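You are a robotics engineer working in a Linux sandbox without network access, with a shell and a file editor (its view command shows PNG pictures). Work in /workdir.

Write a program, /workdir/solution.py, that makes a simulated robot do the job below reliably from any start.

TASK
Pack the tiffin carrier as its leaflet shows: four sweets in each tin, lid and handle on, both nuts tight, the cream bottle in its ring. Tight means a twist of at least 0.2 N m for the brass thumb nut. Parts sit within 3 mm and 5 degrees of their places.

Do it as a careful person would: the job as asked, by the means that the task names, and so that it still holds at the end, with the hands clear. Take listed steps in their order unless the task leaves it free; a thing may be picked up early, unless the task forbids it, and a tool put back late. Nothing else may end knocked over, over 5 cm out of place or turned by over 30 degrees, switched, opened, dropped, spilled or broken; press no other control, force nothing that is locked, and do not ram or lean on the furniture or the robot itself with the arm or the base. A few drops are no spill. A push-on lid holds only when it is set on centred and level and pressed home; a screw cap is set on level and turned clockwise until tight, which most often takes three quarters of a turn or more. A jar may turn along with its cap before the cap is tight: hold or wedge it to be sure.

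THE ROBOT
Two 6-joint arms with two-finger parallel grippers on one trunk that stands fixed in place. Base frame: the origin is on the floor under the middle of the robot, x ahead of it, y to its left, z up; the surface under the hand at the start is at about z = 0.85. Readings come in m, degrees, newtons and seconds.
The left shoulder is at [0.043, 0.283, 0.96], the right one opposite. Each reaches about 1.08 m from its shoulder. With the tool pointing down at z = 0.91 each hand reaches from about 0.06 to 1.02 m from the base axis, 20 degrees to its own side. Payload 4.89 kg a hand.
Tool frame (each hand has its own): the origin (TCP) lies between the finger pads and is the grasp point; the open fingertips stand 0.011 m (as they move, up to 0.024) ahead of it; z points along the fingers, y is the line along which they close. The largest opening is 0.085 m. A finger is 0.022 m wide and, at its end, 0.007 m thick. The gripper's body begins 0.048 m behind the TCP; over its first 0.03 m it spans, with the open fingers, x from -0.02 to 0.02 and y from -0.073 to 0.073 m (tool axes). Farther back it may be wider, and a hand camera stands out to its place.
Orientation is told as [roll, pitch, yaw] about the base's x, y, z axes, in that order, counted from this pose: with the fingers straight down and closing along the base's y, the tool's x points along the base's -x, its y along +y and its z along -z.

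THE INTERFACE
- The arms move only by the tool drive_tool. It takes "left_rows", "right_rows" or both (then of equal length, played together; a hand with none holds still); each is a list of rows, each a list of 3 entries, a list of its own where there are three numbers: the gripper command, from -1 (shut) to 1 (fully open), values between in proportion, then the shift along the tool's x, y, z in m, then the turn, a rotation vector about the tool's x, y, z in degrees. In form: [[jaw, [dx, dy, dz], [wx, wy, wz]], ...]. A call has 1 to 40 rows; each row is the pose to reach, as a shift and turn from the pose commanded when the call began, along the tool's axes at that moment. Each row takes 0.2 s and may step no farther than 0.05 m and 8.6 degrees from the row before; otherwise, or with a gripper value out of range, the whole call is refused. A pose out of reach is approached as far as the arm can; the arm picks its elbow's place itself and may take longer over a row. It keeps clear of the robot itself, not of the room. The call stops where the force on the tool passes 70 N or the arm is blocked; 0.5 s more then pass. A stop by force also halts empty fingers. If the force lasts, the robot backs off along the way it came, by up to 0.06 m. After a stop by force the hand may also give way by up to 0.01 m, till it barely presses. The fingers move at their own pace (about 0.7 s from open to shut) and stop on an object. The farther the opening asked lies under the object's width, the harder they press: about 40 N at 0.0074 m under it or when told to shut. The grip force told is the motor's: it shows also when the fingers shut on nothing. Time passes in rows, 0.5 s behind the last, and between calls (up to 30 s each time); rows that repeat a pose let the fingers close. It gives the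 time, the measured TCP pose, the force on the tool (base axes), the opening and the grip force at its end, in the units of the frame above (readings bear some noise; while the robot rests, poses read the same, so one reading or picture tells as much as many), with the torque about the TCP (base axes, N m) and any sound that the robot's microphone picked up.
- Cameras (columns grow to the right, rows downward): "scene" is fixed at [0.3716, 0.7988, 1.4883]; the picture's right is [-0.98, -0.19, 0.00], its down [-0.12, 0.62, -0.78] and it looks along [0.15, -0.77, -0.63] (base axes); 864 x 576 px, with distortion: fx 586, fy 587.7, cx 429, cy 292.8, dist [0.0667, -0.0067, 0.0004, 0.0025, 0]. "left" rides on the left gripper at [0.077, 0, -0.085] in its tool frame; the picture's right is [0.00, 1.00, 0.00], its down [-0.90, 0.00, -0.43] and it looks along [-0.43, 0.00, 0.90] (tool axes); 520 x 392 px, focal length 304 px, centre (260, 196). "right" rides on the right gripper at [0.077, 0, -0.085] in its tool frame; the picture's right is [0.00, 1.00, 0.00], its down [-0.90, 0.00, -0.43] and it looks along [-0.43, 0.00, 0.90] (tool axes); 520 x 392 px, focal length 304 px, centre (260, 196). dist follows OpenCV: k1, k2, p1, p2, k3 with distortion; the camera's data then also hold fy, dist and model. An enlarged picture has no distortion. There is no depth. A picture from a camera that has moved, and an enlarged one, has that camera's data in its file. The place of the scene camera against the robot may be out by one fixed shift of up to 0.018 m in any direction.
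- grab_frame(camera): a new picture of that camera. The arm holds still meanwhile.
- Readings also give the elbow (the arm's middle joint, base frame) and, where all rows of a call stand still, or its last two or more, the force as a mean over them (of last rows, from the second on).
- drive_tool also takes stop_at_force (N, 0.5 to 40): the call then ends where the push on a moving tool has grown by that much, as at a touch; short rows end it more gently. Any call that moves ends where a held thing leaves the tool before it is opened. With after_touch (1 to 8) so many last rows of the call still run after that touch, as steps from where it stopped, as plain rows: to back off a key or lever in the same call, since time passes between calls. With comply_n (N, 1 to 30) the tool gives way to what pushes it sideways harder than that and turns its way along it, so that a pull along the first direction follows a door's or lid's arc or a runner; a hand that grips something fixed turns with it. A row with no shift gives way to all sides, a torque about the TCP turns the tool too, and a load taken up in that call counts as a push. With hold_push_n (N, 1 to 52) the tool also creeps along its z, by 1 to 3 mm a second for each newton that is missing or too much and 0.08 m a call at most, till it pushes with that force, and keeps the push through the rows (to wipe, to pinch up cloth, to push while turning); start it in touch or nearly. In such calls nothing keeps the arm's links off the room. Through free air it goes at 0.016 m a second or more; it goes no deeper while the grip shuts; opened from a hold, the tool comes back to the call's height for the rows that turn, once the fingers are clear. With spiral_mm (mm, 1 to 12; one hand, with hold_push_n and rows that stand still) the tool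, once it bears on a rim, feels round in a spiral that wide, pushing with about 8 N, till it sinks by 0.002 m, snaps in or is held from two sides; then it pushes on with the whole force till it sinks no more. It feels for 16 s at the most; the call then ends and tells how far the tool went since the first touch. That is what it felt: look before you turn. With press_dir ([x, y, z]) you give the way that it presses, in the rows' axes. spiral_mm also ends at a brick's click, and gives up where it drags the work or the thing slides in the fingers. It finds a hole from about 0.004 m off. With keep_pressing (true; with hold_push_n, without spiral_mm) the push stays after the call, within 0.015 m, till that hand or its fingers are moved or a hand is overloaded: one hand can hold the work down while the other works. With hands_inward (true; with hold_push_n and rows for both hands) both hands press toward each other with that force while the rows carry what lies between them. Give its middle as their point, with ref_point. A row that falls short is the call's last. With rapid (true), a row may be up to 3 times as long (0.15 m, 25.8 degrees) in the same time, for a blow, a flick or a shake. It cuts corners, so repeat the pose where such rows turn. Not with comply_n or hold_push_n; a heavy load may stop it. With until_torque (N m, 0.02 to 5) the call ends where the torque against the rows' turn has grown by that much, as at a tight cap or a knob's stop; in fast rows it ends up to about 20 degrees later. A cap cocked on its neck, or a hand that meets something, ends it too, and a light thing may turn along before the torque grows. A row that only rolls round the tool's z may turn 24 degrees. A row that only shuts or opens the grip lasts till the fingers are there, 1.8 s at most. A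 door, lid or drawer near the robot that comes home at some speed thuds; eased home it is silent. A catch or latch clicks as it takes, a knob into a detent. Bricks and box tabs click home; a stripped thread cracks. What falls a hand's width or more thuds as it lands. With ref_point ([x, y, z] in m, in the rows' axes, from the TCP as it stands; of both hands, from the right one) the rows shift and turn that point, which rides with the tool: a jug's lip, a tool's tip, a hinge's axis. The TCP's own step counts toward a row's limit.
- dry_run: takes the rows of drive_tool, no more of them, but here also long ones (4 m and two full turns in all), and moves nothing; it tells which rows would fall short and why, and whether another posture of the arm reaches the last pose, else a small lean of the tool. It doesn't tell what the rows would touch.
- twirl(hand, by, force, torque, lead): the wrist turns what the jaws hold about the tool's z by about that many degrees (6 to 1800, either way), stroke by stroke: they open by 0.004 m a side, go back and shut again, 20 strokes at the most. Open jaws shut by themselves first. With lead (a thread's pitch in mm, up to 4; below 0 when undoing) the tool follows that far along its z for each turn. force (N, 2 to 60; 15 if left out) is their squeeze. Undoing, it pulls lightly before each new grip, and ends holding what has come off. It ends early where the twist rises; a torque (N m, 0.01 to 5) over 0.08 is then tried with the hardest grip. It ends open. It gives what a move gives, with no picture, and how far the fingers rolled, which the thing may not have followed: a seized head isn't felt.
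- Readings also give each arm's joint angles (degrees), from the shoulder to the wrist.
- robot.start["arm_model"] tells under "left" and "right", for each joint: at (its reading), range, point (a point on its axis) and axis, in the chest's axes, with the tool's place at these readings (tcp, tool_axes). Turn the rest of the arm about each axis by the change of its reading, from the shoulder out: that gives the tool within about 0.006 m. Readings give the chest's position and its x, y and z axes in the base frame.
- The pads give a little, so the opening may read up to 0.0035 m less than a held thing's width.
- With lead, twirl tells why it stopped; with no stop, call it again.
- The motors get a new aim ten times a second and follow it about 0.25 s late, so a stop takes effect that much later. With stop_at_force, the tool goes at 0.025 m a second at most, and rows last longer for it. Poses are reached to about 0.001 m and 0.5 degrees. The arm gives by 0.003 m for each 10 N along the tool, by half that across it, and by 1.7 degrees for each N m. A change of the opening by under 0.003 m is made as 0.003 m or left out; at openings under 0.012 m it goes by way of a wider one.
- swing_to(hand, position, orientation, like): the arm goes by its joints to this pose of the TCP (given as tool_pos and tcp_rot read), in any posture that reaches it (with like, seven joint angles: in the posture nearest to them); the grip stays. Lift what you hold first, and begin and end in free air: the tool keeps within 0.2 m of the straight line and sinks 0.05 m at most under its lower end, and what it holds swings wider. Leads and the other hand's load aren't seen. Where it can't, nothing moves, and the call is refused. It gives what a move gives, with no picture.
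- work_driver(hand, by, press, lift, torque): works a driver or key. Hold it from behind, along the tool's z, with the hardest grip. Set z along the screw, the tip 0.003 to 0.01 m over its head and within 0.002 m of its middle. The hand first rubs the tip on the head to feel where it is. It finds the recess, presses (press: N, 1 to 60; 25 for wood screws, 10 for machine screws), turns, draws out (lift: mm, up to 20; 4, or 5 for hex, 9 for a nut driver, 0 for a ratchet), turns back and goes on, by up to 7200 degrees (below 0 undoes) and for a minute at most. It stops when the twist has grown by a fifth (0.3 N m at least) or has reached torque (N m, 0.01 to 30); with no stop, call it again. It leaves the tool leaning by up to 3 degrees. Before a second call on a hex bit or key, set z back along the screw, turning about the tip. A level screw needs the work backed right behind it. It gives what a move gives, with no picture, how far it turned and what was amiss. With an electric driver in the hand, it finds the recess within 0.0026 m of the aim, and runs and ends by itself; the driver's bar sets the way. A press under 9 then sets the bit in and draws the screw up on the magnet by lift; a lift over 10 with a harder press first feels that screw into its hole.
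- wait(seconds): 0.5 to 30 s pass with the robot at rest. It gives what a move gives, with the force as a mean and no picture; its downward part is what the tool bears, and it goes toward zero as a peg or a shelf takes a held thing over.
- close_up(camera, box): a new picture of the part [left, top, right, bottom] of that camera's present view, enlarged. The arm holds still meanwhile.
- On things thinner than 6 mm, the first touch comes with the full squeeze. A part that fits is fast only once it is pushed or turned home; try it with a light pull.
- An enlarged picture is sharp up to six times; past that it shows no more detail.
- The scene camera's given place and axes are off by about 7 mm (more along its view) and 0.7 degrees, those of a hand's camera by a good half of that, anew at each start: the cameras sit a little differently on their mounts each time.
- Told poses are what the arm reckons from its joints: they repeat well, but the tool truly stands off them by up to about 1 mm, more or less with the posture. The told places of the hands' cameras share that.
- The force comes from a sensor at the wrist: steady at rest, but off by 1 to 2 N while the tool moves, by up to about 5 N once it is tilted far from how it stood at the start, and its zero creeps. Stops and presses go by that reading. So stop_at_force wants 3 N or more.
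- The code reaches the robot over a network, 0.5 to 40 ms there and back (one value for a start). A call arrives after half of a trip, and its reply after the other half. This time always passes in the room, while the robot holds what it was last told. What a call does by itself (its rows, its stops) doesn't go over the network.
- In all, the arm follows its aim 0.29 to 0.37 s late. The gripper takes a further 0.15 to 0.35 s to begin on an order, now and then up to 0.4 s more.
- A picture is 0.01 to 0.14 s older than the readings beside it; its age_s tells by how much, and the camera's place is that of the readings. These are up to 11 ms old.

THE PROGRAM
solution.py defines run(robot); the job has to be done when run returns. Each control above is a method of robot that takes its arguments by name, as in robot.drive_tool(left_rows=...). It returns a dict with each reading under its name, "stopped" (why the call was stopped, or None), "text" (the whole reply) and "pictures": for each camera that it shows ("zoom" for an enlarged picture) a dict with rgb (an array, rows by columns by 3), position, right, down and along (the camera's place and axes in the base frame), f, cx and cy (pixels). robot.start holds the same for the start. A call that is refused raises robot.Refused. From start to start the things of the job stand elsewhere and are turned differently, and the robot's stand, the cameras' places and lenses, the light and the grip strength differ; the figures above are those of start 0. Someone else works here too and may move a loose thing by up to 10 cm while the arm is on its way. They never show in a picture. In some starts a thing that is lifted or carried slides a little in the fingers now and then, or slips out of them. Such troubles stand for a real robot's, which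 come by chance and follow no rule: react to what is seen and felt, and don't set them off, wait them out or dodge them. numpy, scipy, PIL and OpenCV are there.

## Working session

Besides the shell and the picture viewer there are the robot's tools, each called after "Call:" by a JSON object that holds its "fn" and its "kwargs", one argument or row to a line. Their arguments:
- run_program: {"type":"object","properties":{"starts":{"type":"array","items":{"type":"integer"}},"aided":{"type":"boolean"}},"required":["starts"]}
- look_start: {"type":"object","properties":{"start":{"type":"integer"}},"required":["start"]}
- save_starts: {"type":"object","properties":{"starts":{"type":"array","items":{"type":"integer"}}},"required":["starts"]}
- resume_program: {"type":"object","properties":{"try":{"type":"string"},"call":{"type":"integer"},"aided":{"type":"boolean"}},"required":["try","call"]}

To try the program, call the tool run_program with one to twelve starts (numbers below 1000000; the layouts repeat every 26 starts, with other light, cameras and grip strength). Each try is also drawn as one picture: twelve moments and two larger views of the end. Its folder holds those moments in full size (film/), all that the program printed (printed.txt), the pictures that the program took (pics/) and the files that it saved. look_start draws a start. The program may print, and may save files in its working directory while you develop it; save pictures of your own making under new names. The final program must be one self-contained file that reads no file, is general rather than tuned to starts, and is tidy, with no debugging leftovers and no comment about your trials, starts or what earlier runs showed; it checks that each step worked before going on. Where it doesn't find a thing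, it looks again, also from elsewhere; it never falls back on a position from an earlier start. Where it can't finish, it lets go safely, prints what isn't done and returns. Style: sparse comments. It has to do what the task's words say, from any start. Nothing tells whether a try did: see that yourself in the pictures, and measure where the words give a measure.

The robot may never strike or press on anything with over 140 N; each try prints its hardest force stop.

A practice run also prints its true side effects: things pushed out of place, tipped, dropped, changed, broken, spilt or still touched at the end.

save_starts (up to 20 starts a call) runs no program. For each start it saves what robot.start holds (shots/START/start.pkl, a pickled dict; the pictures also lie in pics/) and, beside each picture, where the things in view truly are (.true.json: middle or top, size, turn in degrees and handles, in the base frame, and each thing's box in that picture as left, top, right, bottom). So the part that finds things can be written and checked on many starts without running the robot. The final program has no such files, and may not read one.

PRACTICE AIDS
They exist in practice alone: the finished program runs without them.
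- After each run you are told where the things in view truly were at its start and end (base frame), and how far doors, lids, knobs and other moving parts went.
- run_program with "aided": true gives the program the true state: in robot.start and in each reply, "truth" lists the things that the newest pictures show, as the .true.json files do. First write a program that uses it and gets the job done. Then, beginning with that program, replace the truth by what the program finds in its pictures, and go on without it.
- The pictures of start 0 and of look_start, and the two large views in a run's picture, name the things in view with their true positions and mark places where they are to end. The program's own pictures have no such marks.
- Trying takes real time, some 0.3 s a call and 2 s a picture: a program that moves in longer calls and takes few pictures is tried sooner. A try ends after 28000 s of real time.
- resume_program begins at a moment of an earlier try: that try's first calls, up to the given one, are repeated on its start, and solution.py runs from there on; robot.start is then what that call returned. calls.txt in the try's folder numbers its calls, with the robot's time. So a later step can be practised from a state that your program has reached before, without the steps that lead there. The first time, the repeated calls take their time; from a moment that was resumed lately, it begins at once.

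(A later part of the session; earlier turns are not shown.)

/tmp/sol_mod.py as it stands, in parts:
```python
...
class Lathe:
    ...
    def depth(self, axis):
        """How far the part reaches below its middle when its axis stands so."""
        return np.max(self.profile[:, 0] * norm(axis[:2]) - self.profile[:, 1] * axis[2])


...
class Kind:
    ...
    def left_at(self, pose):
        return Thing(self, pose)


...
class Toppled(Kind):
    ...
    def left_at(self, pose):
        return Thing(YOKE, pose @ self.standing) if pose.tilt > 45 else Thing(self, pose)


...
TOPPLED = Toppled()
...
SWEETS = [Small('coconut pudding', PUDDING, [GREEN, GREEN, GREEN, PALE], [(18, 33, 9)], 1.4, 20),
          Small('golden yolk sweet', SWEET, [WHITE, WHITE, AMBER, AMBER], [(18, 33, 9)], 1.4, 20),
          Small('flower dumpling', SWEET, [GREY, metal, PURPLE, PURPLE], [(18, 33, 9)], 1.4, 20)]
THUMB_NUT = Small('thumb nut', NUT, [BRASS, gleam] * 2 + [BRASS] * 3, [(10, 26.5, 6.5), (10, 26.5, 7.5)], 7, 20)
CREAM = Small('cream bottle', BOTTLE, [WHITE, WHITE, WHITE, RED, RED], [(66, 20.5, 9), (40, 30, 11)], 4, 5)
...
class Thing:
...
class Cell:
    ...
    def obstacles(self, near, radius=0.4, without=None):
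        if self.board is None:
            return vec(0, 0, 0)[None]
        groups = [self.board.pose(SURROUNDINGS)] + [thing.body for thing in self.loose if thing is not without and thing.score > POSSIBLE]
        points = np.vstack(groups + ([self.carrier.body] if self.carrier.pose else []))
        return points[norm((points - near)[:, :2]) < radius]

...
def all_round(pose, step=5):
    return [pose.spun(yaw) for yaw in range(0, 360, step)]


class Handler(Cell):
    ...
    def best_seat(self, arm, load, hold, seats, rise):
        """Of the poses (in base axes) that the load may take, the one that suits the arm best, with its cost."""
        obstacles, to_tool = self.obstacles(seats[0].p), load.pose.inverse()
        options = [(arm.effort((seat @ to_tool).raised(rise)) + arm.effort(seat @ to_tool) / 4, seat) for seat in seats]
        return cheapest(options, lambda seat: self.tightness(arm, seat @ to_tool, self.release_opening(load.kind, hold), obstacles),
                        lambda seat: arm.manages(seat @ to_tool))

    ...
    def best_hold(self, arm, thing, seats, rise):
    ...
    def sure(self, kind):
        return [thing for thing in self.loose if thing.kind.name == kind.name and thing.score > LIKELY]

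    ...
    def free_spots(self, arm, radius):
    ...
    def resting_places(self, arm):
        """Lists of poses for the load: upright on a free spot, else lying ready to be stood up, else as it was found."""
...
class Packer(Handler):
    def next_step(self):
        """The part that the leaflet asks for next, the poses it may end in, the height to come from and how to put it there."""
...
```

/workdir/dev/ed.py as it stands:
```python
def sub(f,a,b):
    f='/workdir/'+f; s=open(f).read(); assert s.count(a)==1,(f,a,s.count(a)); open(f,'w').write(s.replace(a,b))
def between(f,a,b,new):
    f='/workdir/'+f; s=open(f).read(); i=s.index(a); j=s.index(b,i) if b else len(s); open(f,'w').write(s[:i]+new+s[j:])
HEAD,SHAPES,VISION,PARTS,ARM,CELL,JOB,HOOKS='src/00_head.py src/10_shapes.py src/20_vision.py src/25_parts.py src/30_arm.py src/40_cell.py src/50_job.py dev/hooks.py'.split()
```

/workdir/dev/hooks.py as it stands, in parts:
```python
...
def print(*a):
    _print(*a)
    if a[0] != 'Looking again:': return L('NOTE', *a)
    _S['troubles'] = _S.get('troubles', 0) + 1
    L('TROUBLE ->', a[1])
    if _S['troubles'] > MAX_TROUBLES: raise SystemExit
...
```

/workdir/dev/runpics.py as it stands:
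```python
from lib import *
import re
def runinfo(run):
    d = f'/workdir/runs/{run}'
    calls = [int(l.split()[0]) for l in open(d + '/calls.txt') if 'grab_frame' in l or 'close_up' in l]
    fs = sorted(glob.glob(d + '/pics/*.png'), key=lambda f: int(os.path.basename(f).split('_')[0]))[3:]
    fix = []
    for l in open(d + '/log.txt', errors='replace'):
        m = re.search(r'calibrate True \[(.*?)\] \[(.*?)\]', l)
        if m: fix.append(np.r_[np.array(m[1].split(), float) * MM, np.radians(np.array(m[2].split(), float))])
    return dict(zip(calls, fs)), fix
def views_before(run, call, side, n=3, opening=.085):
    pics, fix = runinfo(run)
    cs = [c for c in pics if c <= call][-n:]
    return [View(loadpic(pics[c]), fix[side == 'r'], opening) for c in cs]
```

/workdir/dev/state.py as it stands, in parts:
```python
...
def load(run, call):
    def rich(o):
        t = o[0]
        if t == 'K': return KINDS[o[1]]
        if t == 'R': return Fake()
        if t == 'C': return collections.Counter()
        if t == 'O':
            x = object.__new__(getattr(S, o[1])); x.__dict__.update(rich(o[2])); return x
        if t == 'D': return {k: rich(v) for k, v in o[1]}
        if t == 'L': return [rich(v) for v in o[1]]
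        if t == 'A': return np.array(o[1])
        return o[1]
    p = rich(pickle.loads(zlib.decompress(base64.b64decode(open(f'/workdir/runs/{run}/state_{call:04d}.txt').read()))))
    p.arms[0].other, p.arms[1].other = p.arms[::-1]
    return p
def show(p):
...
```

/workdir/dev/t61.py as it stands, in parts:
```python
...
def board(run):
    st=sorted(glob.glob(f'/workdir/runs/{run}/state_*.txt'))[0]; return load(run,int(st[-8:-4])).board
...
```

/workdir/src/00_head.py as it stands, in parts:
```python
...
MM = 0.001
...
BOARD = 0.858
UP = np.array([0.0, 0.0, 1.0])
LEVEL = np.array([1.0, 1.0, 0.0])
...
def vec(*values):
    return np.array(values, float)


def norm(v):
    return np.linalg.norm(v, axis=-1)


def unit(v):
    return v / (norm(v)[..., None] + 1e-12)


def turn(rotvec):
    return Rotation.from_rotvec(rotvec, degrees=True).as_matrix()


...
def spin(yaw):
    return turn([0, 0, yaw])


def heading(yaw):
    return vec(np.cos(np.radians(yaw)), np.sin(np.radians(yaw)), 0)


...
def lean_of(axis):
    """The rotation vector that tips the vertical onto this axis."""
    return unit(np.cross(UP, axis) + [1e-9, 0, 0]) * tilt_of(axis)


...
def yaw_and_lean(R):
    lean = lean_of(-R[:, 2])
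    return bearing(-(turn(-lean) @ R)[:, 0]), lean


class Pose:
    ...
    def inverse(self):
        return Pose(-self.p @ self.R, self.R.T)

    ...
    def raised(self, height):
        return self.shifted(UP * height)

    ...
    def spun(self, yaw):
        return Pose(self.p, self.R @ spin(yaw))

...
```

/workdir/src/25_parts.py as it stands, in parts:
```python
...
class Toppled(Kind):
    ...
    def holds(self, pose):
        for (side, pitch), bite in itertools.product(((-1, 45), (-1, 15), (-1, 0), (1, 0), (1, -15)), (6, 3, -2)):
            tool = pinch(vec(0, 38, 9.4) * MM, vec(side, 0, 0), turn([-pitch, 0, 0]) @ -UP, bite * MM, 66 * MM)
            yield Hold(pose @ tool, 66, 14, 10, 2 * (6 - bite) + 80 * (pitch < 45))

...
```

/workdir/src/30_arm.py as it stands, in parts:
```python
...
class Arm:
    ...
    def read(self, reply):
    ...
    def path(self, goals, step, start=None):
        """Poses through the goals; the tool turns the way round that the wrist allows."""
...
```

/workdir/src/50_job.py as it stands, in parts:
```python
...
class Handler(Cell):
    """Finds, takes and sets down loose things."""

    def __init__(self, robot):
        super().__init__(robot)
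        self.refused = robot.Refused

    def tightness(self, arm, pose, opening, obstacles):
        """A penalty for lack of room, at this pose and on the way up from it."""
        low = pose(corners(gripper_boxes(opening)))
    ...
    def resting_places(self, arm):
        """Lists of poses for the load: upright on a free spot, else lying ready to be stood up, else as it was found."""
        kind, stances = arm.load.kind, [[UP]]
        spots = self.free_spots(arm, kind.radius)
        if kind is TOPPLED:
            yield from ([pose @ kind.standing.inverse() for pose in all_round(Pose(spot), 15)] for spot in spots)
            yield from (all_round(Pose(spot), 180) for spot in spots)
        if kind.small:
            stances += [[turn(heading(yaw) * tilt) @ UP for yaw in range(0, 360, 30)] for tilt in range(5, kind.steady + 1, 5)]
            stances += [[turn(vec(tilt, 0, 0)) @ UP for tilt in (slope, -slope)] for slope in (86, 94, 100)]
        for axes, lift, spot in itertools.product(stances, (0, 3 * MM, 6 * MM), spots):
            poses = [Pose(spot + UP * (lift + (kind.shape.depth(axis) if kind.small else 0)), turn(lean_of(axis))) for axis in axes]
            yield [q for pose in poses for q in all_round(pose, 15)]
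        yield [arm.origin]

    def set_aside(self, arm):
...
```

Call:
{"fn": "run_program", "kwargs": {
  "starts": [250,243,234,245]
}}

```text
start 250: the program ran to its end; ended at 736 s after 688 calls; force stops 0; side effects: none; picture: runs/044_start250/film.png
truly, at the start (base frame, m): tiffin frame middle [0.653, 0.023, 0.945], turned -92.0 degrees; green tiffin tin middle [0.659, 0.368, 0.882], turned 178.0 degrees; coconut pudding middle [0.601, -0.392, 0.865], turned 174.0 degrees; coconut pudding middle [0.558, -0.306, 0.868], turned 119.0 degrees; coconut pudding middle [0.502, -0.158, 0.868], turned -19.0 degrees; coconut pudding middle [0.519, 0.051, 0.868], turned 159.0 degrees; yellow tiffin tin middle [0.62, 0.205, 0.882], turned 0.0 degrees; golden yolk sweet middle [0.573, -0.237, 0.871], turned 101.0 degrees; golden yolk sweet middle [0.631, -0.247, 0.871], turned 107.0 degrees; golden yolk sweet middle [0.631, -0.181, 0.871], turned 124.0 degrees; golden yolk sweet middle [0.631, -0.115, 0.871], turned 141.0 degrees; pink tiffin tin middle [0.458, -0.285, 0.882], turned -90.0 degrees; flower dumpling middle [0.368, -0.153, 0.865], turned 97.0 degrees; flower dumpling middle [0.695, -0.247, 0.871], turned 107.0 degrees; flower dumpling middle [0.695, -0.181, 0.871], turned 124.0 degrees; flower dumpling middle [0.733, -0.122, 0.867], turned 40.0 degrees
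truly, at the end (base frame, m): tiffin frame middle [0.653, 0.023, 0.945], turned -92.0 degrees; green tiffin tin middle [0.677, 0.021, 0.888], turned 88.0 degrees; coconut pudding middle [0.601, -0.392, 0.865], turned 174.0 degrees; coconut pudding middle [0.558, -0.306, 0.868], turned 119.0 degrees; coconut pudding middle [0.502, -0.158, 0.868], turned -19.0 degrees; coconut pudding middle [0.519, 0.051, 0.868], turned 159.0 degrees; yellow tiffin tin middle [0.677, 0.021, 0.932], turned -92.0 degrees; golden yolk sweet middle [0.573, -0.237, 0.871], turned 101.0 degrees; golden yolk sweet middle [0.631, -0.181, 0.871], turned 124.0 degrees; golden yolk sweet middle [0.631, -0.115, 0.871], turned 141.0 degrees; pink tiffin tin middle [0.677, 0.022, 0.976], turned -92.0 degrees; flower dumpling middle [0.368, -0.153, 0.865], turned 97.0 degrees; flower dumpling middle [0.695, -0.181, 0.871], turned 124.0 degrees; flower dumpling middle [0.733, -0.122, 0.867], turned 40.0 degrees; tiffin handle middle [0.61, 0.211, 0.867], turned -180.0 degrees; little cream bottle middle [0.498, 0.152, 0.895], turned 42.0 degrees
Looking again: dropped
Looking again: the handle is no longer there

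start 243: the program ran to its end; ended at 406 s after 423 calls; force stops 0; side effects: none; picture: runs/044_start243/film.png
truly, at the start (base frame, m): tiffin frame middle [0.691, -0.12, 0.945], turned -90.0 degrees; green tiffin tin middle [0.809, 0.239, 0.882], turned -20.0 degrees; coconut pudding middle [0.514, -0.368, 0.868], turned 162.0 degrees; coconut pudding middle [0.817, -0.475, 0.868], turned 97.0 degrees; coconut pudding middle [0.569, -0.069, 0.868], turned 72.0 degrees; coconut pudding middle [0.642, -0.248, 0.868], turned 161.0 degrees; yellow tiffin tin middle [0.72, 0.055, 0.882], turned 0.0 degrees; golden yolk sweet middle [0.461, -0.254, 0.865], turned -67.0 degrees; golden yolk sweet middle [0.731, -0.397, 0.871], turned 107.0 degrees; golden yolk sweet middle [0.704, -0.239, 0.871], turned -171.0 degrees; golden yolk sweet middle [0.779, -0.252, 0.871], turned 154.0 degrees; pink tiffin tin middle [0.527, -0.503, 0.882], turned 112.0 degrees; flower dumpling middle [0.761, -0.463, 0.871], turned -122.0 degrees; flower dumpling middle [0.866, -0.418, 0.863], turned 14.0 degrees; flower dumpling middle [0.833, -0.326, 0.867], turned -95.0 degrees; flower dumpling middle [0.844, -0.276, 0.863], turned 0.0 degrees
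truly, at the end (base frame, m): tiffin frame middle [0.691, -0.12, 0.945], turned -90.0 degrees; green tiffin tin middle [0.715, -0.12, 0.888], turned -90.0 degrees; coconut pudding middle [0.514, -0.368, 0.868], turned 162.0 degrees; coconut pudding middle [0.817, -0.475, 0.868], turned 97.0 degrees; coconut pudding middle [0.569, -0.069, 0.868], turned 72.0 degrees; coconut pudding middle [0.642, -0.248, 0.868], turned 161.0 degrees; yellow tiffin tin middle [0.716, -0.12, 0.932], turned 90.0 degrees; golden yolk sweet middle [0.461, -0.254, 0.865], turned -67.0 degrees; golden yolk sweet middle [0.731, -0.397, 0.871], turned 107.0 degrees; golden yolk sweet middle [0.704, -0.239, 0.871], turned -171.0 degrees; golden yolk sweet middle [0.779, -0.252, 0.871], turned 154.0 degrees; pink tiffin tin middle [0.716, -0.12, 0.976], turned -89.0 degrees; flower dumpling middle [0.761, -0.463, 0.871], turned -122.0 degrees; flower dumpling middle [0.866, -0.418, 0.863], turned 14.0 degrees; flower dumpling middle [0.833, -0.326, 0.867], turned -95.0 degrees; flower dumpling middle [0.844, -0.276, 0.863], turned 0.0 degrees
Looking again: dropped

start 234: the program ran to its end; ended at 431 s after 429 calls; force stops 0; side effects: none; picture: runs/044_start234/film.png
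truly, at the start (base frame, m): tiffin frame middle [0.641, -0.02, 0.945], turned -90.0 degrees; green tiffin tin middle [0.745, 0.326, 0.882], turned -3.0 degrees; coconut pudding middle [0.753, -0.393, 0.868], turned 162.0 degrees; coconut pudding middle [0.627, -0.43, 0.864], turned 136.0 degrees; coconut pudding middle [0.558, -0.153, 0.868], turned 10.0 degrees; coconut pudding middle [0.433, -0.014, 0.865], turned -98.0 degrees; yellow tiffin tin middle [0.67, 0.155, 0.882], turned 0.0 degrees; golden yolk sweet middle [0.681, -0.363, 0.871], turned 90.0 degrees; golden yolk sweet middle [0.656, -0.291, 0.871], turned -108.0 degrees; golden yolk sweet middle [0.784, -0.245, 0.867], turned -84.0 degrees; golden yolk sweet middle [0.686, -0.214, 0.871], turned 31.0 degrees; pink tiffin tin middle [0.495, -0.359, 0.882], turned 90.0 degrees; flower dumpling middle [0.578, -0.233, 0.871], turned -159.0 degrees; flower dumpling middle [0.728, -0.278, 0.871], turned 89.0 degrees; flower dumpling middle [0.788, -0.104, 0.863], turned -104.0 degrees; flower dumpling middle [0.745, -0.165, 0.871], turned 141.0 degrees
truly, at the end (base frame, m): tiffin frame middle [0.641, -0.021, 0.945], turned -90.0 degrees; green tiffin tin middle [0.665, -0.021, 0.888], turned -90.0 degrees; coconut pudding middle [0.753, -0.393, 0.868], turned 162.0 degrees; coconut pudding middle [0.627, -0.43, 0.864], turned 136.0 degrees; coconut pudding middle [0.558, -0.153, 0.868], turned 10.0 degrees; coconut pudding middle [0.433, -0.014, 0.865], turned -98.0 degrees; yellow tiffin tin middle [0.664, -0.021, 0.932], turned 90.0 degrees; golden yolk sweet middle [0.681, -0.363, 0.871], turned 90.0 degrees; golden yolk sweet middle [0.656, -0.291, 0.871], turned -108.0 degrees; golden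 yolk sweet middle [0.784, -0.245, 0.867], turned -84.0 degrees; golden yolk sweet middle [0.686, -0.214, 0.871], turned 31.0 degrees; pink tiffin tin middle [0.666, -0.021, 0.976], turned -90.0 degrees; flower dumpling middle [0.578, -0.233, 0.871], turned -159.0 degrees; flower dumpling middle [0.728, -0.278, 0.871], turned 89.0 degrees; flower dumpling middle [0.788, -0.104, 0.863], turned -104.0 degrees; flower dumpling middle [0.745, -0.165, 0.871], turned 141.0 degrees
Looking again: dropped

start 245: the program ran to its end; ended at 426 s after 435 calls; force stops 0; side effects: none; picture: runs/044_start245/film.png
truly, at the start (base frame, m): tiffin frame middle [0.691, 0.03, 0.945], turned -90.0 degrees; green tiffin tin middle [0.798, 0.421, 0.882], turned -117.0 degrees; coconut pudding middle [0.681, -0.382, 0.864], turned 25.0 degrees; coconut pudding middle [0.655, -0.296, 0.868], turned -159.0 degrees; coconut pudding middle [0.667, -0.181, 0.868], turned 124.0 degrees; coconut pudding middle [0.525, 0.107, 0.868], turned 112.0 degrees; yellow tiffin tin middle [0.72, 0.205, 0.882], turned 0.0 degrees; golden yolk sweet middle [0.739, -0.331, 0.871], turned -14.0 degrees; golden yolk sweet middle [0.726, -0.268, 0.871], turned 70.0 degrees; golden yolk sweet middle [0.731, -0.181, 0.871], turned 124.0 degrees; golden yolk sweet middle [0.753, -0.122, 0.871], turned -106.0 degrees; pink tiffin tin middle [0.536, -0.359, 0.882], turned -79.0 degrees; flower dumpling middle [0.6, -0.145, 0.871], turned 108.0 degrees; flower dumpling middle [0.795, -0.247, 0.871], turned 107.0 degrees; flower dumpling middle [0.832, -0.152, 0.867], turned -79.0 degrees; flower dumpling middle [0.814, -0.057, 0.871], turned 179.0 degrees
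truly, at the end (base frame, m): tiffin frame middle [0.691, 0.03, 0.945], turned -90.0 degrees; green tiffin tin middle [0.715, 0.031, 0.888], turned 90.0 degrees; coconut pudding middle [0.681, -0.382, 0.864], turned 25.0 degrees; coconut pudding middle [0.655, -0.296, 0.868], turned -159.0 degrees; coconut pudding middle [0.667, -0.181, 0.868], turned 124.0 degrees; coconut pudding middle [0.525, 0.107, 0.868], turned 112.0 degrees; yellow tiffin tin middle [0.715, 0.031, 0.932], turned 90.0 degrees; golden yolk sweet middle [0.739, -0.331, 0.871], turned -14.0 degrees; golden yolk sweet middle [0.726, -0.268, 0.871], turned 70.0 degrees; golden yolk sweet middle [0.731, -0.181, 0.871], turned 124.0 degrees; golden yolk sweet middle [0.753, -0.122, 0.871], turned -106.0 degrees; pink tiffin tin middle [0.716, 0.03, 0.976], turned 90.0 degrees; flower dumpling middle [0.6, -0.145, 0.871], turned 108.0 degrees; flower dumpling middle [0.795, -0.247, 0.871], turned 107.0 degrees; flower dumpling middle [0.814, -0.057, 0.871], turned 179.0 degrees; blue tiffin lid middle [0.715, 0.03, 1.005], turned -90.0 degrees
Looking again: dropped
```

```bash
cd /workdir; for s in 250 243 234 245; do echo "== $s"; sed -n '/DROP/,$p' runs/044_start$s/log.txt | grep -E "DROP|STEP|seek|set_aside|TROUBLE|trouble|survey|check_layer|exit|Error" | cut -c1-190 | head -40; done
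```

```text
== 250
[294 315] DROP (413.0 -79.8 922.6 t23.9 y90.5)
[295 317] TROUBLE -> dropped
[385 342] survey coc 58 56 53 43/84 | gol 54 51 50 43 | flo 55 53 46/83 25/24 | thu 61 58 | cre 57 | han 100/17 cpu 37.3
[385 342] === STEP handle
[404 385] seek right handle (418.6 -79.3 862.9 t17.1 y92.4) hold [376. -81. 871.] yaw 2 lean [  1. -17.   0.] cpu 2.0
[416 408] set_aside (630.0 239.8 857.5 t0.3 y180.0) cpu 0.2
[416 408] === STEP handle
[429 426] seek left handle (630.7 239.5 858.4 t4.2 y-179.9) hold [631. 200. 876.] yaw -90 lean [ 4. -0.  0.] cpu 0.6
[440 447] set_aside (630.0 240.3 858.0 t0.2 y179.9) cpu 0.2
[440 447] === STEP handle
[452 461] seek left handle (629.9 240.5 859.3 t4.3 y-179.9) hold [630. 201. 877.] yaw -90 lean [4. 0. 0.] cpu 0.7
[464 483] set_aside (630.5 240.1 858.6 t0.2 y180.0) cpu 0.3
[464 483] === STEP handle
[476 496] seek left handle (630.2 240.1 858.8 t4.2 y-179.9) hold [630. 201. 876.] yaw -90 lean [4. 0. 0.] cpu 0.7
[478 500] TROUBLE -> the handle is no longer there
[569 526] survey coc 57 55 50 36/87 | gol 52 49 49 45 22 20/22 | flo 61/22 60 55 38/83 | thu 58 57 | cre 78 25/89 | han 100/4 cpu 43.9
[569 526] === STEP handle
[582 571] seek left handle (630.7 334.9 859.2 t4.4 y-177.5) hold [633. 293. 876.] yaw -88 lean [19.  1.  0.] cpu 0.7
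[594 598] set_aside (610.4 179.7 857.6 t0.6 y-0.2) cpu 0.3
[594 598] === STEP handle
[606 612] seek left handle (610.5 179.5 858.6 t4.3 y0.1) hold [610. 216. 876.] yaw -90 lean [11. -0.  0.] cpu 0.7
[617 633] set_aside (609.9 179.6 857.0 t0.2 y-0.0) cpu 0.2
[617 633] === STEP handle
[629 646] seek left handle (610.0 180.6 859.1 t4.4 y0.0) hold [610. 217. 876.] yaw -90 lean [11.  0.  0.] cpu 0.5
[640 667] set_aside (609.4 180.4 856.6 t0.1 y-0.1) cpu 0.2
[640 667] === STEP handle
[652 680] seek left handle (609.6 180.5 858.8 t4.3 y-0.2) hold [610. 217. 876.] yaw -90 lean [11. -0.  0.] cpu 0.6
[664 701] set_aside (610.2 179.9 857.2 t0.4 y0.2) cpu 0.2
[664 701] === STEP handle
[676 714] seek left handle (609.9 180.4 858.7 t4.2 y0.1) hold [610. 217. 876.] yaw -90 lean [11.  0.  0.] cpu 0.6
[688 736] set_aside (609.9 180.0 856.9 t0.1 y0.0) cpu 0.2
[688 736] === STEP handle
[688 736] exit
== 243
[296 309] DROP (635.4 120.7 908.3 t23.9 y-67.6)
[297 311] TROUBLE -> dropped
[387 334] survey coc 58 57 55 54 | gol 49 40/84 28 27 | flo 62/23 56 47 41 | thu 62 31/86 | cre 70 23/87 20/89 | han 100 cpu 28.2
[387 334] === STEP handle
[402 375] seek right handle (620.2 113.5 859.2 t0.4 y112.9) hold [620. 113. 915.] yaw 113 lean [ 0. -0.  0.] cpu 0.9
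[423 406]  fit check_layer (716.0 -120.3 1004.3 t0.7 y90.1) moved [ 0.4 -0.4  0.1] 0.7 share 0.89
[423 406] === STEP thumb nut
[423 406] exit
== 234
[301 331] DROP (584.3 220.7 907.8 t24.0 y-3.2)
[302 333] TROUBLE -> dropped
[391 356] survey coc 66/24 63/26 59 55 | gol 52 50/22 50 47 22/87 | flo 58 55 34 25 | thu 42 | cre 56 23/86 22/88 | han 100 cpu 29.7
[391 356] === STEP handle
[404 398] seek left handle (581.8 204.1 857.7 t0.1 y177.3) hold [582. 204. 914.] yaw -3 lean [ 0. -0.  0.] cpu 1.4
[429 431]  fit check_layer (664.2 -20.8 1004.2 t0.9 y90.1) moved [-0.5 -1.4  0. ] 0.9 share 0.78
[429 431] === STEP thumb nut
[429 431] exit
== 245
[305 324] DROP (498.8 -37.1 922.2 t24.7 y98.3)
[306 327] TROUBLE -> dropped
[397 350] survey coc 66/21 61 61 57 | gol 55 53 45 30 | flo 62/23 60 57 27 | thu 59 57 | cre 71 20/86 | han 100 cpu 31.3
[397 350] === STEP handle
[412 394] seek left handle (517.8 -33.7 858.0 t0.4 y98.2) hold [517. -34. 914.] yaw -82 lean [ 0. -0.  0.] cpu 1.2
[435 426]  fit check_layer (715.5 30.5 1003.9 t0.8 y90.1) moved [-0.8  0.1 -0.3] 0.8 share 0.88
[435 426] === STEP thumb nut
[435 426] exit
```

```bash
cd /workdir/dev; export OMP_NUM_THREADS=1 OPENBLAS_NUM_THREADS=1; python3 - <<'E'
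from ed import *
sub(PARTS, "(((-1, 45), (-1, 15), (-1, 0), (1, 0), (1, -15)), (6, 3, -2)):", "(((-1, 43), (-1, 15), (-1, 0), (1, 0), (1, -15)), (6, 2, -2, -5)):")
sub(PARTS, "2 * (6 - bite) + 80 * (pitch < 45))", "2 * (6 - bite) + 100 * (pitch < 40))")
E
python3 - <<'E'
from runpics import *
import state
for c1,P,yaw in ((416,(630.7,239.5,858.4),-179.9),(594,(610.5,179.5,858.6),0.1),(594,(610.5,179.5,857.6),0.1)):
    p = state.load('044_start250', c1)
    th = [t for t in p.loose if t.kind is TOPPLED][0]; th.pose = Pose(vec(*P)*MM, spin(yaw) @ turn([-4.3,0,0]))
    seats = all_round(p.carrier.pose.raised(0.15), 180)
    for arm in p.arms:
        cost, hold = p.best_hold(arm, th, seats, 0.03)
        print(arm.side, cost, hold and (hold.pose.p, hold.cost, yaw_and_lean(hold.pose.R)))
        if not hold: continue
        arm.load, arm.hold, arm.origin = Thing(TOPPLED, hold.pose.inverse() @ th.pose), hold, th.pose
        p.loose.remove(th)
        t=time.time(); seat = next(filter(None, (p.best_seat(arm, arm.load, arm.hold, poses, 0.05)[1] for poses in p.resting_places(arm))), None)
        print('  seat', seat.p, seat.tilt, seat.yaw, TOPPLED.left_at(seat).pose.tilt, yaw_and_lean((seat @ arm.load.pose.inverse()).R), time.time()-t); arm.load=None
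        p.loose.append(th)
E
grep -n "regard_load\|close_in\|touch" ../runs/044_start250/log.txt | sed -n '/^[0-9]*:\[40/,/^[0-9]*:\[44/p' | cut -c1-170
```

```text
left 102.18221952113056 (array([0.63, 0.2 , 0.88]), 100, (np.float64(-89.90000000000376), array([4.3 , 0.01, 0.  ])))
  seat [0.63 0.24 0.86] 0.0 180.0 0.0 (np.float64(-90.00000000000001), array([ 0., -0.,  0.])) 0.07332277297973633
right 120.10454697075335 (array([0.63, 0.2 , 0.88]), 100, (np.float64(90.09999999999626), array([4.3 , 0.01, 0.  ])))
  seat [0.63 0.24 0.86] 0.0 180.0 0.0 (np.float64(90.0), array([ 0., -0.,  0.])) 0.06302595138549805
left 20.052608317413235 (array([0.61, 0.23, 0.88]), 16, (np.float64(90.10000000004379), array([-47.3 ,  -0.08,   0.  ])))
  seat [0.62 0.18 0.86] 89.99999999999999 -105.00000000000001 0.0 (np.float64(-14.99999997593597), array([-12.16, -45.4 ,   0.  ])) 0.10948586463928223
right 117.48385894104884 (array([0.61, 0.22, 0.88]), 100, (np.float64(-89.90000000000937), array([10.7 ,  0.02,  0.  ])))
  seat [0.61 0.18 0.86] 0.0 0.0 0.0 (np.float64(-90.0), array([15., -0.,  0.])) 0.04934954643249512
left 20.052608317413235 (array([0.61, 0.23, 0.88]), 16, (np.float64(90.10000000004379), array([-47.3 ,  -0.08,   0.  ])))
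  seat [0.62 0.18 0.86] 89.99999999999999 -105.00000000000001 0.0 (np.float64(-14.99999997593597), array([-12.16, -45.4 ,   0.  ])) 0.09941482543945312
right 117.48385894104884 (array([0.61, 0.22, 0.87]), 100, (np.float64(-89.90000000000937), array([10.7 ,  0.02,  0.  ])))
  seat [0.61 0.18 0.86] 0.0 0.0 0.0 (np.float64(-90.0), array([15., -0.,  0.])) 0.04803299903869629
174:[406 389]  fit close_in (419.9 -78.8 862.8 t17.1 y92.4) moved [ 1.3  0.5 -0. ] 0.0 share 0.70
175:[408 392] touch right False left [ 0.  -0.1 -0.3] F [-1.  -0.2 -0.1] T [-0.02 -0.17  0.02] cpu 0.0
180:[411 396] regard_load handle (-38.1 -0.2 22.5 t177.2 y90.0) w 65.9 sq 25.8 cpu 0.1
184:[413 402] regard_load handle (-37.0 0.3 22.9 t176.4 y90.0) w 65.9 sq 26.0 cpu 0.1
185:[414 405] touch right False left [-0.  -0.1  0.7] F [-0.1 -0.8  1.8] T [0.14 0.06 0.01] cpu 0.0
193:[431 430]  fit close_in (630.3 239.5 858.3 t4.0 y-179.8) moved [-0.4 -0.  -0.1] 0.2 share 0.83
194:[432 433] touch left False left [-0.6 -0.1  0.1] F [-0.3 -0.1 -0.2] T [ 0.01 -0.06 -0.01] cpu 0.0
199:[435 437] regard_load handle (38.0 0.8 20.2 t179.4 y-89.7) w 65.9 sq 25.5 cpu 0.1
203:[437 440] regard_load handle (38.3 0.6 19.9 t179.5 y-89.7) w 65.9 sq 25.5 cpu 0.1
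204:[438 444] touch left True left [0.  0.2 1. ] F [ 0.2 -0.3 -0.2] T [0.06 0.1  0.02] cpu 0.0
212:[454 465]  fit close_in (630.0 240.5 858.9 t4.2 y-179.9) moved [ 0.   0.  -0.4] 0.1 share 0.82
213:[456 469] touch left False left [-0.2 -0.1 -0.1] F [-0.6 -0.2  0.4] T [ 0.03 -0.09 -0.01] cpu 0.0
218:[459 472] regard_load handle (38.1 0.7 20.7 t178.9 y-89.9) w 65.9 sq 26.3 cpu 0.1
222:[461 476] regard_load handle (38.0 0.9 20.7 t178.9 y-89.8) w 65.9 sq 26.7 cpu 0.1
223:[462 479] touch left True left [0.4 0.2 1.8] F [-0.1 -0.7 -1.1] T [ 0.09 -0.02  0.  ] cpu 0.0
231:[478 500]  fit close_in (629.8 240.5 858.9 t4.2 y179.7) moved [-0.4  0.4  0. ] 0.3 share 0.06
265:[584 576]  fit close_in (630.6 335.3 858.9 t4.5 y-177.5) moved [-0.1  0.4 -0.3] 0.1 share 0.97
266:[585 578] touch left False left [0.  0.4 0.2] F [-1.7  0.1  0.1] T [ 0.   -0.23 -0.11] cpu 0.0
271:[588 582] regard_load handle (33.7 0.5 32.2 t164.5 y-89.7) w 65.9 sq 25.5 cpu 0.1
275:[591 591] regard_load handle (32.4 -0.2 32.8 t163.9 y-89.5) w 65.9 sq 26.0 cpu 0.1
276:[592 594] touch left False left [ 0.3 -0.2  0.5] F [ 1.  -1.2  0.2] T [ 0.   -0.07 -0.01] cpu 0.0
284:[608 616]  fit close_in (610.4 179.2 858.2 t4.3 y0.1) moved [-0.1 -0.3 -0.4] 0.1 share 1.00
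285:[609 619] touch left False left [-0.5  0.3  0.3] F [-1.1 -0.2 -0.1] T [ 0.04 -0.13 -0.04] cpu 0.0
290:[612 623] regard_load handle (-39.9 0.6 13.2 t167.7 y90.1) w 65.9 sq 25.9 cpu 0.1
294:[614 626] regard_load handle (-40.1 0.4 13.7 t168.8 y90.1) w 65.9 sq 25.7 cpu 0.1
295:[615 629] touch left False left [-0.1 -0.4  0.1] F [-1.1 -0.3 -1. ] T [ 0.05 -0.12 -0.06] cpu 0.0
303:[631 650]  fit close_in (610.3 180.4 858.6 t4.5 y0.0) moved [ 0.3 -0.2 -0.5] 0.1 share 0.85
304:[632 653] touch left False left [-0.1  0.2 -0.1] F [-1.  -0.4 -0.3] T [ 0.05 -0.13 -0.03] cpu 0.0
309:[635 657] regard_load handle (-40.4 0.3 13.1 t167.0 y90.0) w 65.9 sq 25.8 cpu 0.1
313:[637 660] regard_load handle (-40.1 0.4 13.9 t168.0 y90.0) w 65.9 sq 25.9 cpu 0.1
314:[638 663] touch left False left [-0.5  0.5 -0.4] F [-1.5 -0.2 -0.9] T [ 0.02 -0.19 -0.07] cpu 0.0
322:[654 684]  fit close_in (609.8 180.0 858.4 t4.3 y-0.2) moved [ 0.2 -0.5 -0.4] 0.1 share 0.98
323:[656 688] touch left False left [-0.7  0.  -0.1] F [-1.  -0.1 -0.1] T [ 0.02 -0.13 -0.06] cpu 0.0
328:[659 691] regard_load handle (-39.9 0.3 13.4 t167.6 y90.1) w 65.9 sq 25.8 cpu 0.1
332:[661 694] regard_load handle (-39.4 0.5 13.9 t168.7 y90.0) w 65.9 sq 26.3 cpu 0.1
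333:[662 698] touch left False left [-0.1 -0.1  0.3] F [-1.4 -0.1 -0.9] T [ 0.01 -0.19 -0.07] cpu 0.0
341:[678 719]  fit close_in (609.8 179.7 858.3 t4.2 y0.2) moved [-0.1 -0.6 -0.4] 0.1 share 0.95
342:[680 722] touch left False left [-0.6  0.  -0.1] F [-0.8 -0.4  0.2] T [ 0.04 -0.1  -0.05] cpu 0.0
347:[683 726] regard_load handle (-39.4 0.5 13.5 t167.4 y90.1) w 65.9 sq 25.6 cpu 0.1
351:[685 730] regard_load handle (-39.7 0.4 14.0 t168.6 y90.0) w 65.9 sq 25.7 cpu 0.1
352:[686 732] touch left False left [-0.1 -0.  -0. ] F [-1.3  0.  -0.9] T [-0.01 -0.17 -0.06] cpu 0.0
```

```bash
cd /workdir; python3 - <<'E'
import glob,re
for f in sorted(glob.glob('runs/03[3-9]*/log.txt')+glob.glob('runs/04[0-2]*/log.txt')):
    seq=[]
    for l in open(f,errors='replace'):
        m=re.search(r'seek \w+ (\w+).*? t([\d.]+) y',l)
        if m and 'trouble' not in l: seq.append([m[1][:3],round(float(m[2])),None])
        m=re.search(r'\] set_aside \(.* t([\d.]+) y',l)
        if m and seq: seq[-1][2]=round(float(m[1]))
    s=' '.join(f'{k}{a}>{b}' for k,a,b in seq if b is not None)
    if any(b is not None and b>40 for k,a,b in seq): print(f[5:17],s)
E
```

```text
034_start140 gol24>0 flo84>86 flo84>0
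034_start149 coc84>0 thu44>0 thu180>94 thu85>5
036_start199 thu85>86 thu85>86 thu86>86 thu86>86 thu86>86 thu86>86 thu86>86 thu86>86 thu85>86 thu85>86 thu86>86 thu85>15
037_start210 coc21>0 gol84>86 gol85>10 flo0>0 flo0>0 flo22>0 thu180>94 thu86>86 thu86>15
042_start245 coc21>0 coc27>0 flo0>0 flo25>0 thu180>94 thu86>10
```

```bash
cd /workdir/dev; export OMP_NUM_THREADS=1 OPENBLAS_NUM_THREADS=1; cat > t_standup.py <<'E'
from runpics import *
import state
rng = np.random.default_rng(int(sys.argv[1])); N = int(sys.argv[2]); names = sys.argv[3].split(',')
runs = sorted(glob.glob('/workdir/runs/042_start*'))
for name in names:
    kind = {'nut': THUMB_NUT, 'bottle': CREAM, 'handle': TOPPLED, 'sweet': SWEETS[2], 'pud': SWEETS[0]}[name]
    out = []; t0 = time.time()
    for n in range(N):
        run = os.path.basename(runs[n % len(runs)])
        steps = [int(l[1:].split()[0]) for l in open(f'/workdir/runs/{run}/log.txt', errors='replace') if '=== STEP ' + kind.name in l]
        p = state.load(run, steps[0])
        for a in p.arms: a.aim = a.pose = a.home
        if not p.sure(kind): continue
        p.loose.remove(p.sure(kind)[0])
        _, seats, rise, _ = p.next_step()
        while True:
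            spot = p.board.pose(vec(rng.uniform(-.14, .12), rng.uniform(-.36, .36), 0)); yaw = rng.uniform(0, 360)
            if norm((p.obstacles(spot) - spot)[:, :2]).min() > kind.radius + 0.01: break
        def settle(pose):
            if kind is TOPPLED: return Thing(kind, Pose([*pose.p[:2], BOARD + 0.6 * MM], spin(pose.yaw) @ turn([-4.3, 0, 0])))
            axis = turn(unit(np.cross(UP, pose.axis)) * (88 if kind is CREAM else 85)) @ UP
            return Thing(kind, Pose([*pose.p[:2], BOARD + kind.shape.depth(axis)], turn(lean_of(axis))), 0.6)
        th = settle(Pose(spot, spin(yaw) @ (np.eye(3) if kind is TOPPLED else turn([90, 0, 0])))); trail = ''
        for k in range(5):
            p.loose.append(th)
            plans = sorted(((*p.best_hold(a, th, seats, rise), a) for a in p.arms), key=lambda x: x[0])
            cost, hold, arm = plans[0]
            if hold is None: trail += 'X'; break
            p.loose.remove(th)
            arm.load, arm.hold, arm.origin = Thing(kind, hold.pose.inverse() @ th.pose), hold, th.pose
            seat = next(filter(None, (p.best_seat(arm, arm.load, arm.hold, poses, 0.05)[1] for poses in p.resting_places(arm))), None)
            arm.load = None
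            if seat is None: trail += '?'; break
            if kind.left_at(seat).pose.tilt < 30 and kind.left_at(seat).kind is not TOPPLED: trail += 'U%d' % kind.left_at(seat).pose.tilt; break
            trail += 'L'; th = settle(seat)
        out.append(trail)
    print(name, ' '.join(out), '%.0fs' % (time.time() - t0), flush=True)
E
timeout 550 python3 t_standup.py 1 16 handle,nut,bottle
```

```text
handle U0 LLLLL LLLLL LU0 U0 U0 LU0 LLLLL U0 LLLLL LLLLL LLLLL U0 LLLLL LLU0 U0 7s
nut X U9 U9 U9 U9 U14 U9 U14 LU14 U9 U14 U9 U19 U9 LU9 U19 85s
bottle LLU0 LU0 U0 LLU0 U0 U0 U0 U0 LU0 U0 U0 LU0 U0 U0 U0 LU0 34s
```

```bash
cd /workdir/dev; export OMP_NUM_THREADS=1 OPENBLAS_NUM_THREADS=1; python3 - <<'E'
from ed import *
sub(JOB, "            yield from (all_round(Pose(spot), 180) for spot in spots)\n", "            yield from ([Pose(spot).spun(180 * (spot[1] < self.carrier.pose.p[1]))] for spot in spots)\n")
E
timeout 550 python3 t_standup.py 1 40 handle; timeout 400 python3 t_standup.py 2 16 sweet,pud
```

```text
handle U0 LU0 LU0 LU0 U0 U0 LU0 LU0 U0 LU0 LU0 LLU0 U0 LU0 LU0 U0 U0 LU0 LU0 LU0 LU0 U0 LU0 LU0 U0 LU0 LU0 LU0 LU0 LU0 U0 LU0 LU0 U0 LU0 U0 LU0 U0 U0 U0 9s
sweet LLU0 U19 U0 U0 U14 U0 U9 U14 U4 LU0 U0 U4 U0 U0 U0 U19 82s
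pud LLU0 LLU19 U0 U0 LU9 LLLLL U0 U14 U19 U19 U4 U14 LU9 LLLLL U0 U9 223s
```

```bash
cd /workdir/dev; export OMP_NUM_THREADS=1 OPENBLAS_NUM_THREADS=1; sed -i "s/^            trail += 'L'; th = settle(seat)/            if os.environ.get('V'): print(n, run, arm.side, 'from', (p.board.pose.local(th.pose.p) * 1e3).round(), th.pose.axis.round(1), 'cost %.0f %.0f' % (cost, hold.cost), 'slant %.0f' % np.degrees(np.arccos(-hold.pose.axis @ th.pose.axis)), 'to', (p.board.pose.local(seat.p) * 1e3).round(), seat.axis.round(1), len(p.free_spots(arm, kind.radius)))\n&/" t_standup.py; V=1 timeout 570 python3 t_standup.py 2 16 sweet,pud
```

```text
0 042_start188 right from [ -72. -145.   16.] [-0.9 -0.4  0.1] cost 41 35 slant 105 to [ 27. 145.  19.] [ 0.  -1.   0.1] 6
0 042_start188 left from [ 27. 145.  16.] [ 0.  -1.   0.1] cost 35 30 slant 90 to [-33. -95.  16.] [ 0.  -1.   0.1] 6
9 042_start206 right from [-114. -332.   16.] [-1.   0.3  0.1] cost 24 23 slant 70 to [-54.  89.  16.] [0.  1.  0.1] 6
sweet LLU0 U19 U0 U0 U14 U0 U9 U14 U4 LU0 U0 U4 U0 U0 U0 U19 81s
0 042_start188 right from [ 110. -317.   16.] [ 1.  -0.3  0.1] cost 81 50 slant 115 to [-33. -95.  16.] [0.  1.  0.1] 6
0 042_start188 right from [-33. -95.  16.] [0.  1.  0.1] cost 30 25 slant 75 to [-33. -95.  16.] [ 0.  -1.   0.1] 6
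1 042_start206 left from [ 95. 264.  16.] [-1.  -0.3  0.1] cost 202 186 slant 97 to [-44. -91.  16.] [0.  1.  0.1] 6
1 042_start206 right from [-44. -91.  16.] [0.  1.  0.1] cost 32 23 slant 70 to [-54.  89.  16.] [0.  1.  0.1] 6
4 042_start243 right from [ 40. 282.  16.] [ 1.  -0.1  0.1] cost 77 39 slant 95 to [-85. -71.  16.] [0.  1.  0.1] 6
5 042_start245 left from [ 52. 275.  16.] [ 0.6 -0.8  0.1] cost 48 35 slant 105 to [-46.  89.  16.] [ 0.  -1.   0.1] 6
5 042_start245 left from [-46.  89.  16.] [ 0.  -1.   0.1] cost 29 25 slant 75 to [-46.  89.  16.] [ 0.  -1.   0.1] 6
5 042_start245 left from [-46.  89.  16.] [ 0.  -1.   0.1] cost 29 25 slant 75 to [-46.  89.  16.] [ 0.  -1.   0.1] 6
5 042_start245 left from [-46.  89.  16.] [ 0.  -1.   0.1] cost 29 25 slant 75 to [-46.  89.  16.] [ 0.  -1.   0.1] 6
5 042_start245 left from [-46.  89.  16.] [ 0.  -1.   0.1] cost 29 25 slant 75 to [-46.  89.  16.] [ 0.  -1.   0.1] 6
12 042_start243 right from [ -47. -297.   16.] [ 0.8 -0.6  0.1] cost 43 28 slant 70 to [-85. -71.  16.] [0.  1.  0.1] 6
13 042_start245 left from [ 31. 312.  16.] [0.8 0.6 0.1] cost 199 188 slant 72 to [-46.  89.  16.] [0.  1.  0.1] 6
13 042_start245 left from [-46.  89.  16.] [0.  1.  0.1] cost 28 23 slant 70 to [-46.  89.  16.] [0.  1.  0.1] 6
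13 042_start245 left from [-46.  89.  16.] [0.  1.  0.1] cost 28 23 slant 70 to [-46.  89.  16.] [0.  1.  0.1] 6
13 042_start245 left from [-46.  89.  16.] [0.  1.  0.1] cost 28 23 slant 70 to [-46.  89.  16.] [0.  1.  0.1] 6
13 042_start245 left from [-46.  89.  16.] [0.  1.  0.1] cost 28 23 slant 70 to [-46.  89.  16.] [0.  1.  0.1] 6
pud LLU0 LLU19 U0 U0 LU9 LLLLL U0 U14 U19 U19 U4 U14 LU9 LLLLL U0 U9 237s
```

```bash
cd /workdir/dev; export OMP_NUM_THREADS=1 OPENBLAS_NUM_THREADS=1; python3 - <<'E'
from ed import *
s = open(JOB).read()
a = s.index("        kind, stances = arm.load.kind, [[UP]]\n"); b = s.index("        yield [arm.origin]\n")
s = s[:a] + '''        kind, spots = arm.load.kind, self.free_spots(arm, arm.load.kind.radius)

        def placed(stances):
            for axes, lift, spot in itertools.product(stances, (0, 3 * MM, 6 * MM), spots):
                poses = [Pose(spot + UP * (lift + (kind.shape.depth(axis) if kind.small else 0)), turn(lean_of(axis))) for axis in axes]
                yield [q for pose in poses for q in all_round(pose, 15)]

        if kind is TOPPLED:
            yield from ([pose @ kind.standing.inverse() for pose in all_round(Pose(spot), 15)] for spot in spots)
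            yield from ([Pose(spot).spun(180 * (spot[1] < self.carrier.pose.p[1]))] for spot in spots)
        yield from placed([[UP]])
        if kind.small:
            yield from placed([turn(heading(yaw) * tilt) @ UP for yaw in range(0, 360, 30)] for tilt in range(5, kind.steady + 1, 5))
            self.cramped.append(arm.origin.p)
            spots.sort(key=lambda spot: sum(norm((spot - old) * LEVEL) < 0.03 for old in self.cramped))
            yield from placed([turn(vec(tilt, 0, 0)) @ UP for tilt in (slope, -slope)] for slope in (86, 94, 100))
''' + s[b:]
open(JOB, 'w').write(s)
sub(JOB, '''    """Finds, takes and sets down loose things."""''', '''    """Finds, takes and sets down loose things. cramped lists the spots from which a lying thing could not be stood up."""''')
sub(JOB, "        self.refused = robot.Refused\n", "        self.refused, self.cramped = robot.Refused, []\n")
sub('state.py', "    p.arms[0].other, p.arms[1].other = p.arms[::-1]\n", "    p.arms[0].other, p.arms[1].other = p.arms[::-1]; p.cramped = []\n")
E
timeout 570 python3 t_standup.py 2 16 sweet,pud
```

```text
sweet LLU0 U19 U0 U0 U14 U0 U9 U14 U4 LU0 U0 U4 U0 U0 U0 U19 77s
pud LLU0 LLU19 U0 U0 LU9 LLLLL U0 U14 U19 U19 U4 U14 LU9 LLLLL U0 U9 225sTraceback (most recent call last):
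  File "<stdin>", line 2, in <module>
FileNotFoundError: [Errno 2] No such file or directory: 'src/50_job.py'
```

```bash
cd /workdir/dev; export OMP_NUM_THREADS=1 OPENBLAS_NUM_THREADS=1; timeout 570 python3 t_standup.py 5 32 nut,bottle,handle
```

```text
nut U9 U9 U9 U19 U14 U9 U14 U14 U9 U9 U19 U14 U14 U14 U0 U9 U9 U0 U9 U9 U9 U9 U14 U9 U9 U19 U9 LLU9 LU9 LU9 U19 LU9 186s
bottle U0 U0 U0 U0 LU4 LU0 U0 U0 U0 U0 LLU0 U0 LLU4 U0 LU0 LU0 U0 LLLLL LLU0 U0 U0 U0 U4 LU0 U0 LU0 LU0 U4 LU4 LU0 U0 U4 79s
handle U0 LU0 U0 LLU0 U0 LU0 U0 U0 LU0 U0 U0 LU0 U0 U0 LU0 LU0 LU0 LU0 LU0 LLU0 LU0 LU0 U0 U0 U0 U0 LU0 LLU0 U0 LU0 U0 U0 7s
```

```bash
cd /workdir/dev; cat ed.py; export OMP_NUM_THREADS=1 OPENBLAS_NUM_THREADS=1; python3 - <<'E'
from ed import *
F = '/workdir/src/50_job.py'
s = open(F).read()
a = s.index("        kind, stances = arm.load.kind, [[UP]]\n"); b = s.index("        yield [arm.origin]\n")
s = s[:a] + '''        kind, spots = arm.load.kind, self.free_spots(arm, arm.load.kind.radius)

        def placed(stances):
            for axes, lift, spot in itertools.product(stances, (0, 3 * MM, 6 * MM), spots):
                poses = [Pose(spot + UP * (lift + (kind.shape.depth(axis) if kind.small else 0)), turn(lean_of(axis))) for axis in axes]
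                yield [q for pose in poses for q in all_round(pose, 15)]

        if kind is TOPPLED:
            yield from ([pose @ kind.standing.inverse() for pose in all_round(Pose(spot), 15)] for spot in spots)
            yield from ([Pose(spot).spun(180 * (spot[1] < self.carrier.pose.p[1]))] for spot in spots)
        yield from placed([[UP]])
        if kind.small:
            yield from placed([turn(heading(yaw) * tilt) @ UP for yaw in range(0, 360, 30)] for tilt in range(5, kind.steady + 1, 5))
            self.cramped.append(arm.origin.p)
            spots.sort(key=lambda spot: sum(norm((spot - old) * LEVEL) < 0.03 for old in self.cramped))
            yield from placed([turn(vec(tilt, 0, 0)) @ UP for tilt in (slope, -slope)] for slope in (86, 94, 100))
''' + s[b:]
open(F, 'w').write(s)
sub(JOB, '''    """Finds, takes and sets down loose things."""''', '''    """Finds, takes and sets down loose things. cramped lists the spots from which a lying thing could not be stood up."""''')
sub(JOB, "        self.refused = robot.Refused\n", "        self.refused, self.cramped = robot.Refused, []\n")
sub('dev/state.py', "    p.arms[0].other, p.arms[1].other = p.arms[::-1]\n", "    p.arms[0].other, p.arms[1].other = p.arms[::-1]; p.cramped = []\n")
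E
grep -c cramped ../src/50_job.py state.py && timeout 540 python3 t_standup.py 2 16 sweet,pud
```

```text
def sub(f,a,b):
    f='/workdir/'+f; s=open(f).read(); assert s.count(a)==1,(f,a,s.count(a)); open(f,'w').write(s.replace(a,b))
def between(f,a,b,new):
    f='/workdir/'+f; s=open(f).read(); i=s.index(a); j=s.index(b,i) if b else len(s); open(f,'w').write(s[:i]+new+s[j:])
HEAD,SHAPES,VISION,PARTS,ARM,CELL,JOB,HOOKS='src/00_head.py src/10_shapes.py src/20_vision.py src/25_parts.py src/30_arm.py src/40_cell.py src/50_job.py dev/hooks.py'.split()
../src/50_job.py:4
state.py:1
sweet LLU0 U19 U0 U0 U14 U0 U9 U14 U4 LU0 U0 U4 U0 U0 U0 U19 82s
pud LLLLU19 LLU19 U0 U0 LU9 LLU0 U0 U14 U19 U19 U4 U14 LU9 LLU0 U0 U9 208s
```

```bash
cd /workdir/dev; export OMP_NUM_THREADS=1 OPENBLAS_NUM_THREADS=1; timeout 570 python3 t_standup.py 5 32 nut,bottle,handle
```

```text
nut U9 U9 U9 U19 U14 U9 U14 U14 U9 U9 U19 U14 U14 U14 U0 U9 U9 U0 U9 U9 U9 U9 U14 U9 U9 U19 U9 LLU9 LU9 LU9 U19 LU9 184s
bottle U0 U0 U0 U0 LU4 LU0 U0 U0 U0 U0 LLU0 U0 LLU4 U0 LU0 LU0 U0 LLLU0 LLU0 U0 U0 U0 U4 LU0 U0 LU0 LU0 U4 LU4 LU0 U0 U4 71s
handle U0 LU0 U0 LLU0 U0 LU0 U0 U0 LU0 U0 U0 LU0 U0 U0 LU0 LU0 LU0 LU0 LU0 LLU0 LU0 LU0 U0 U0 U0 U0 LU0 LLU0 U0 LU0 U0 U0 6s
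```

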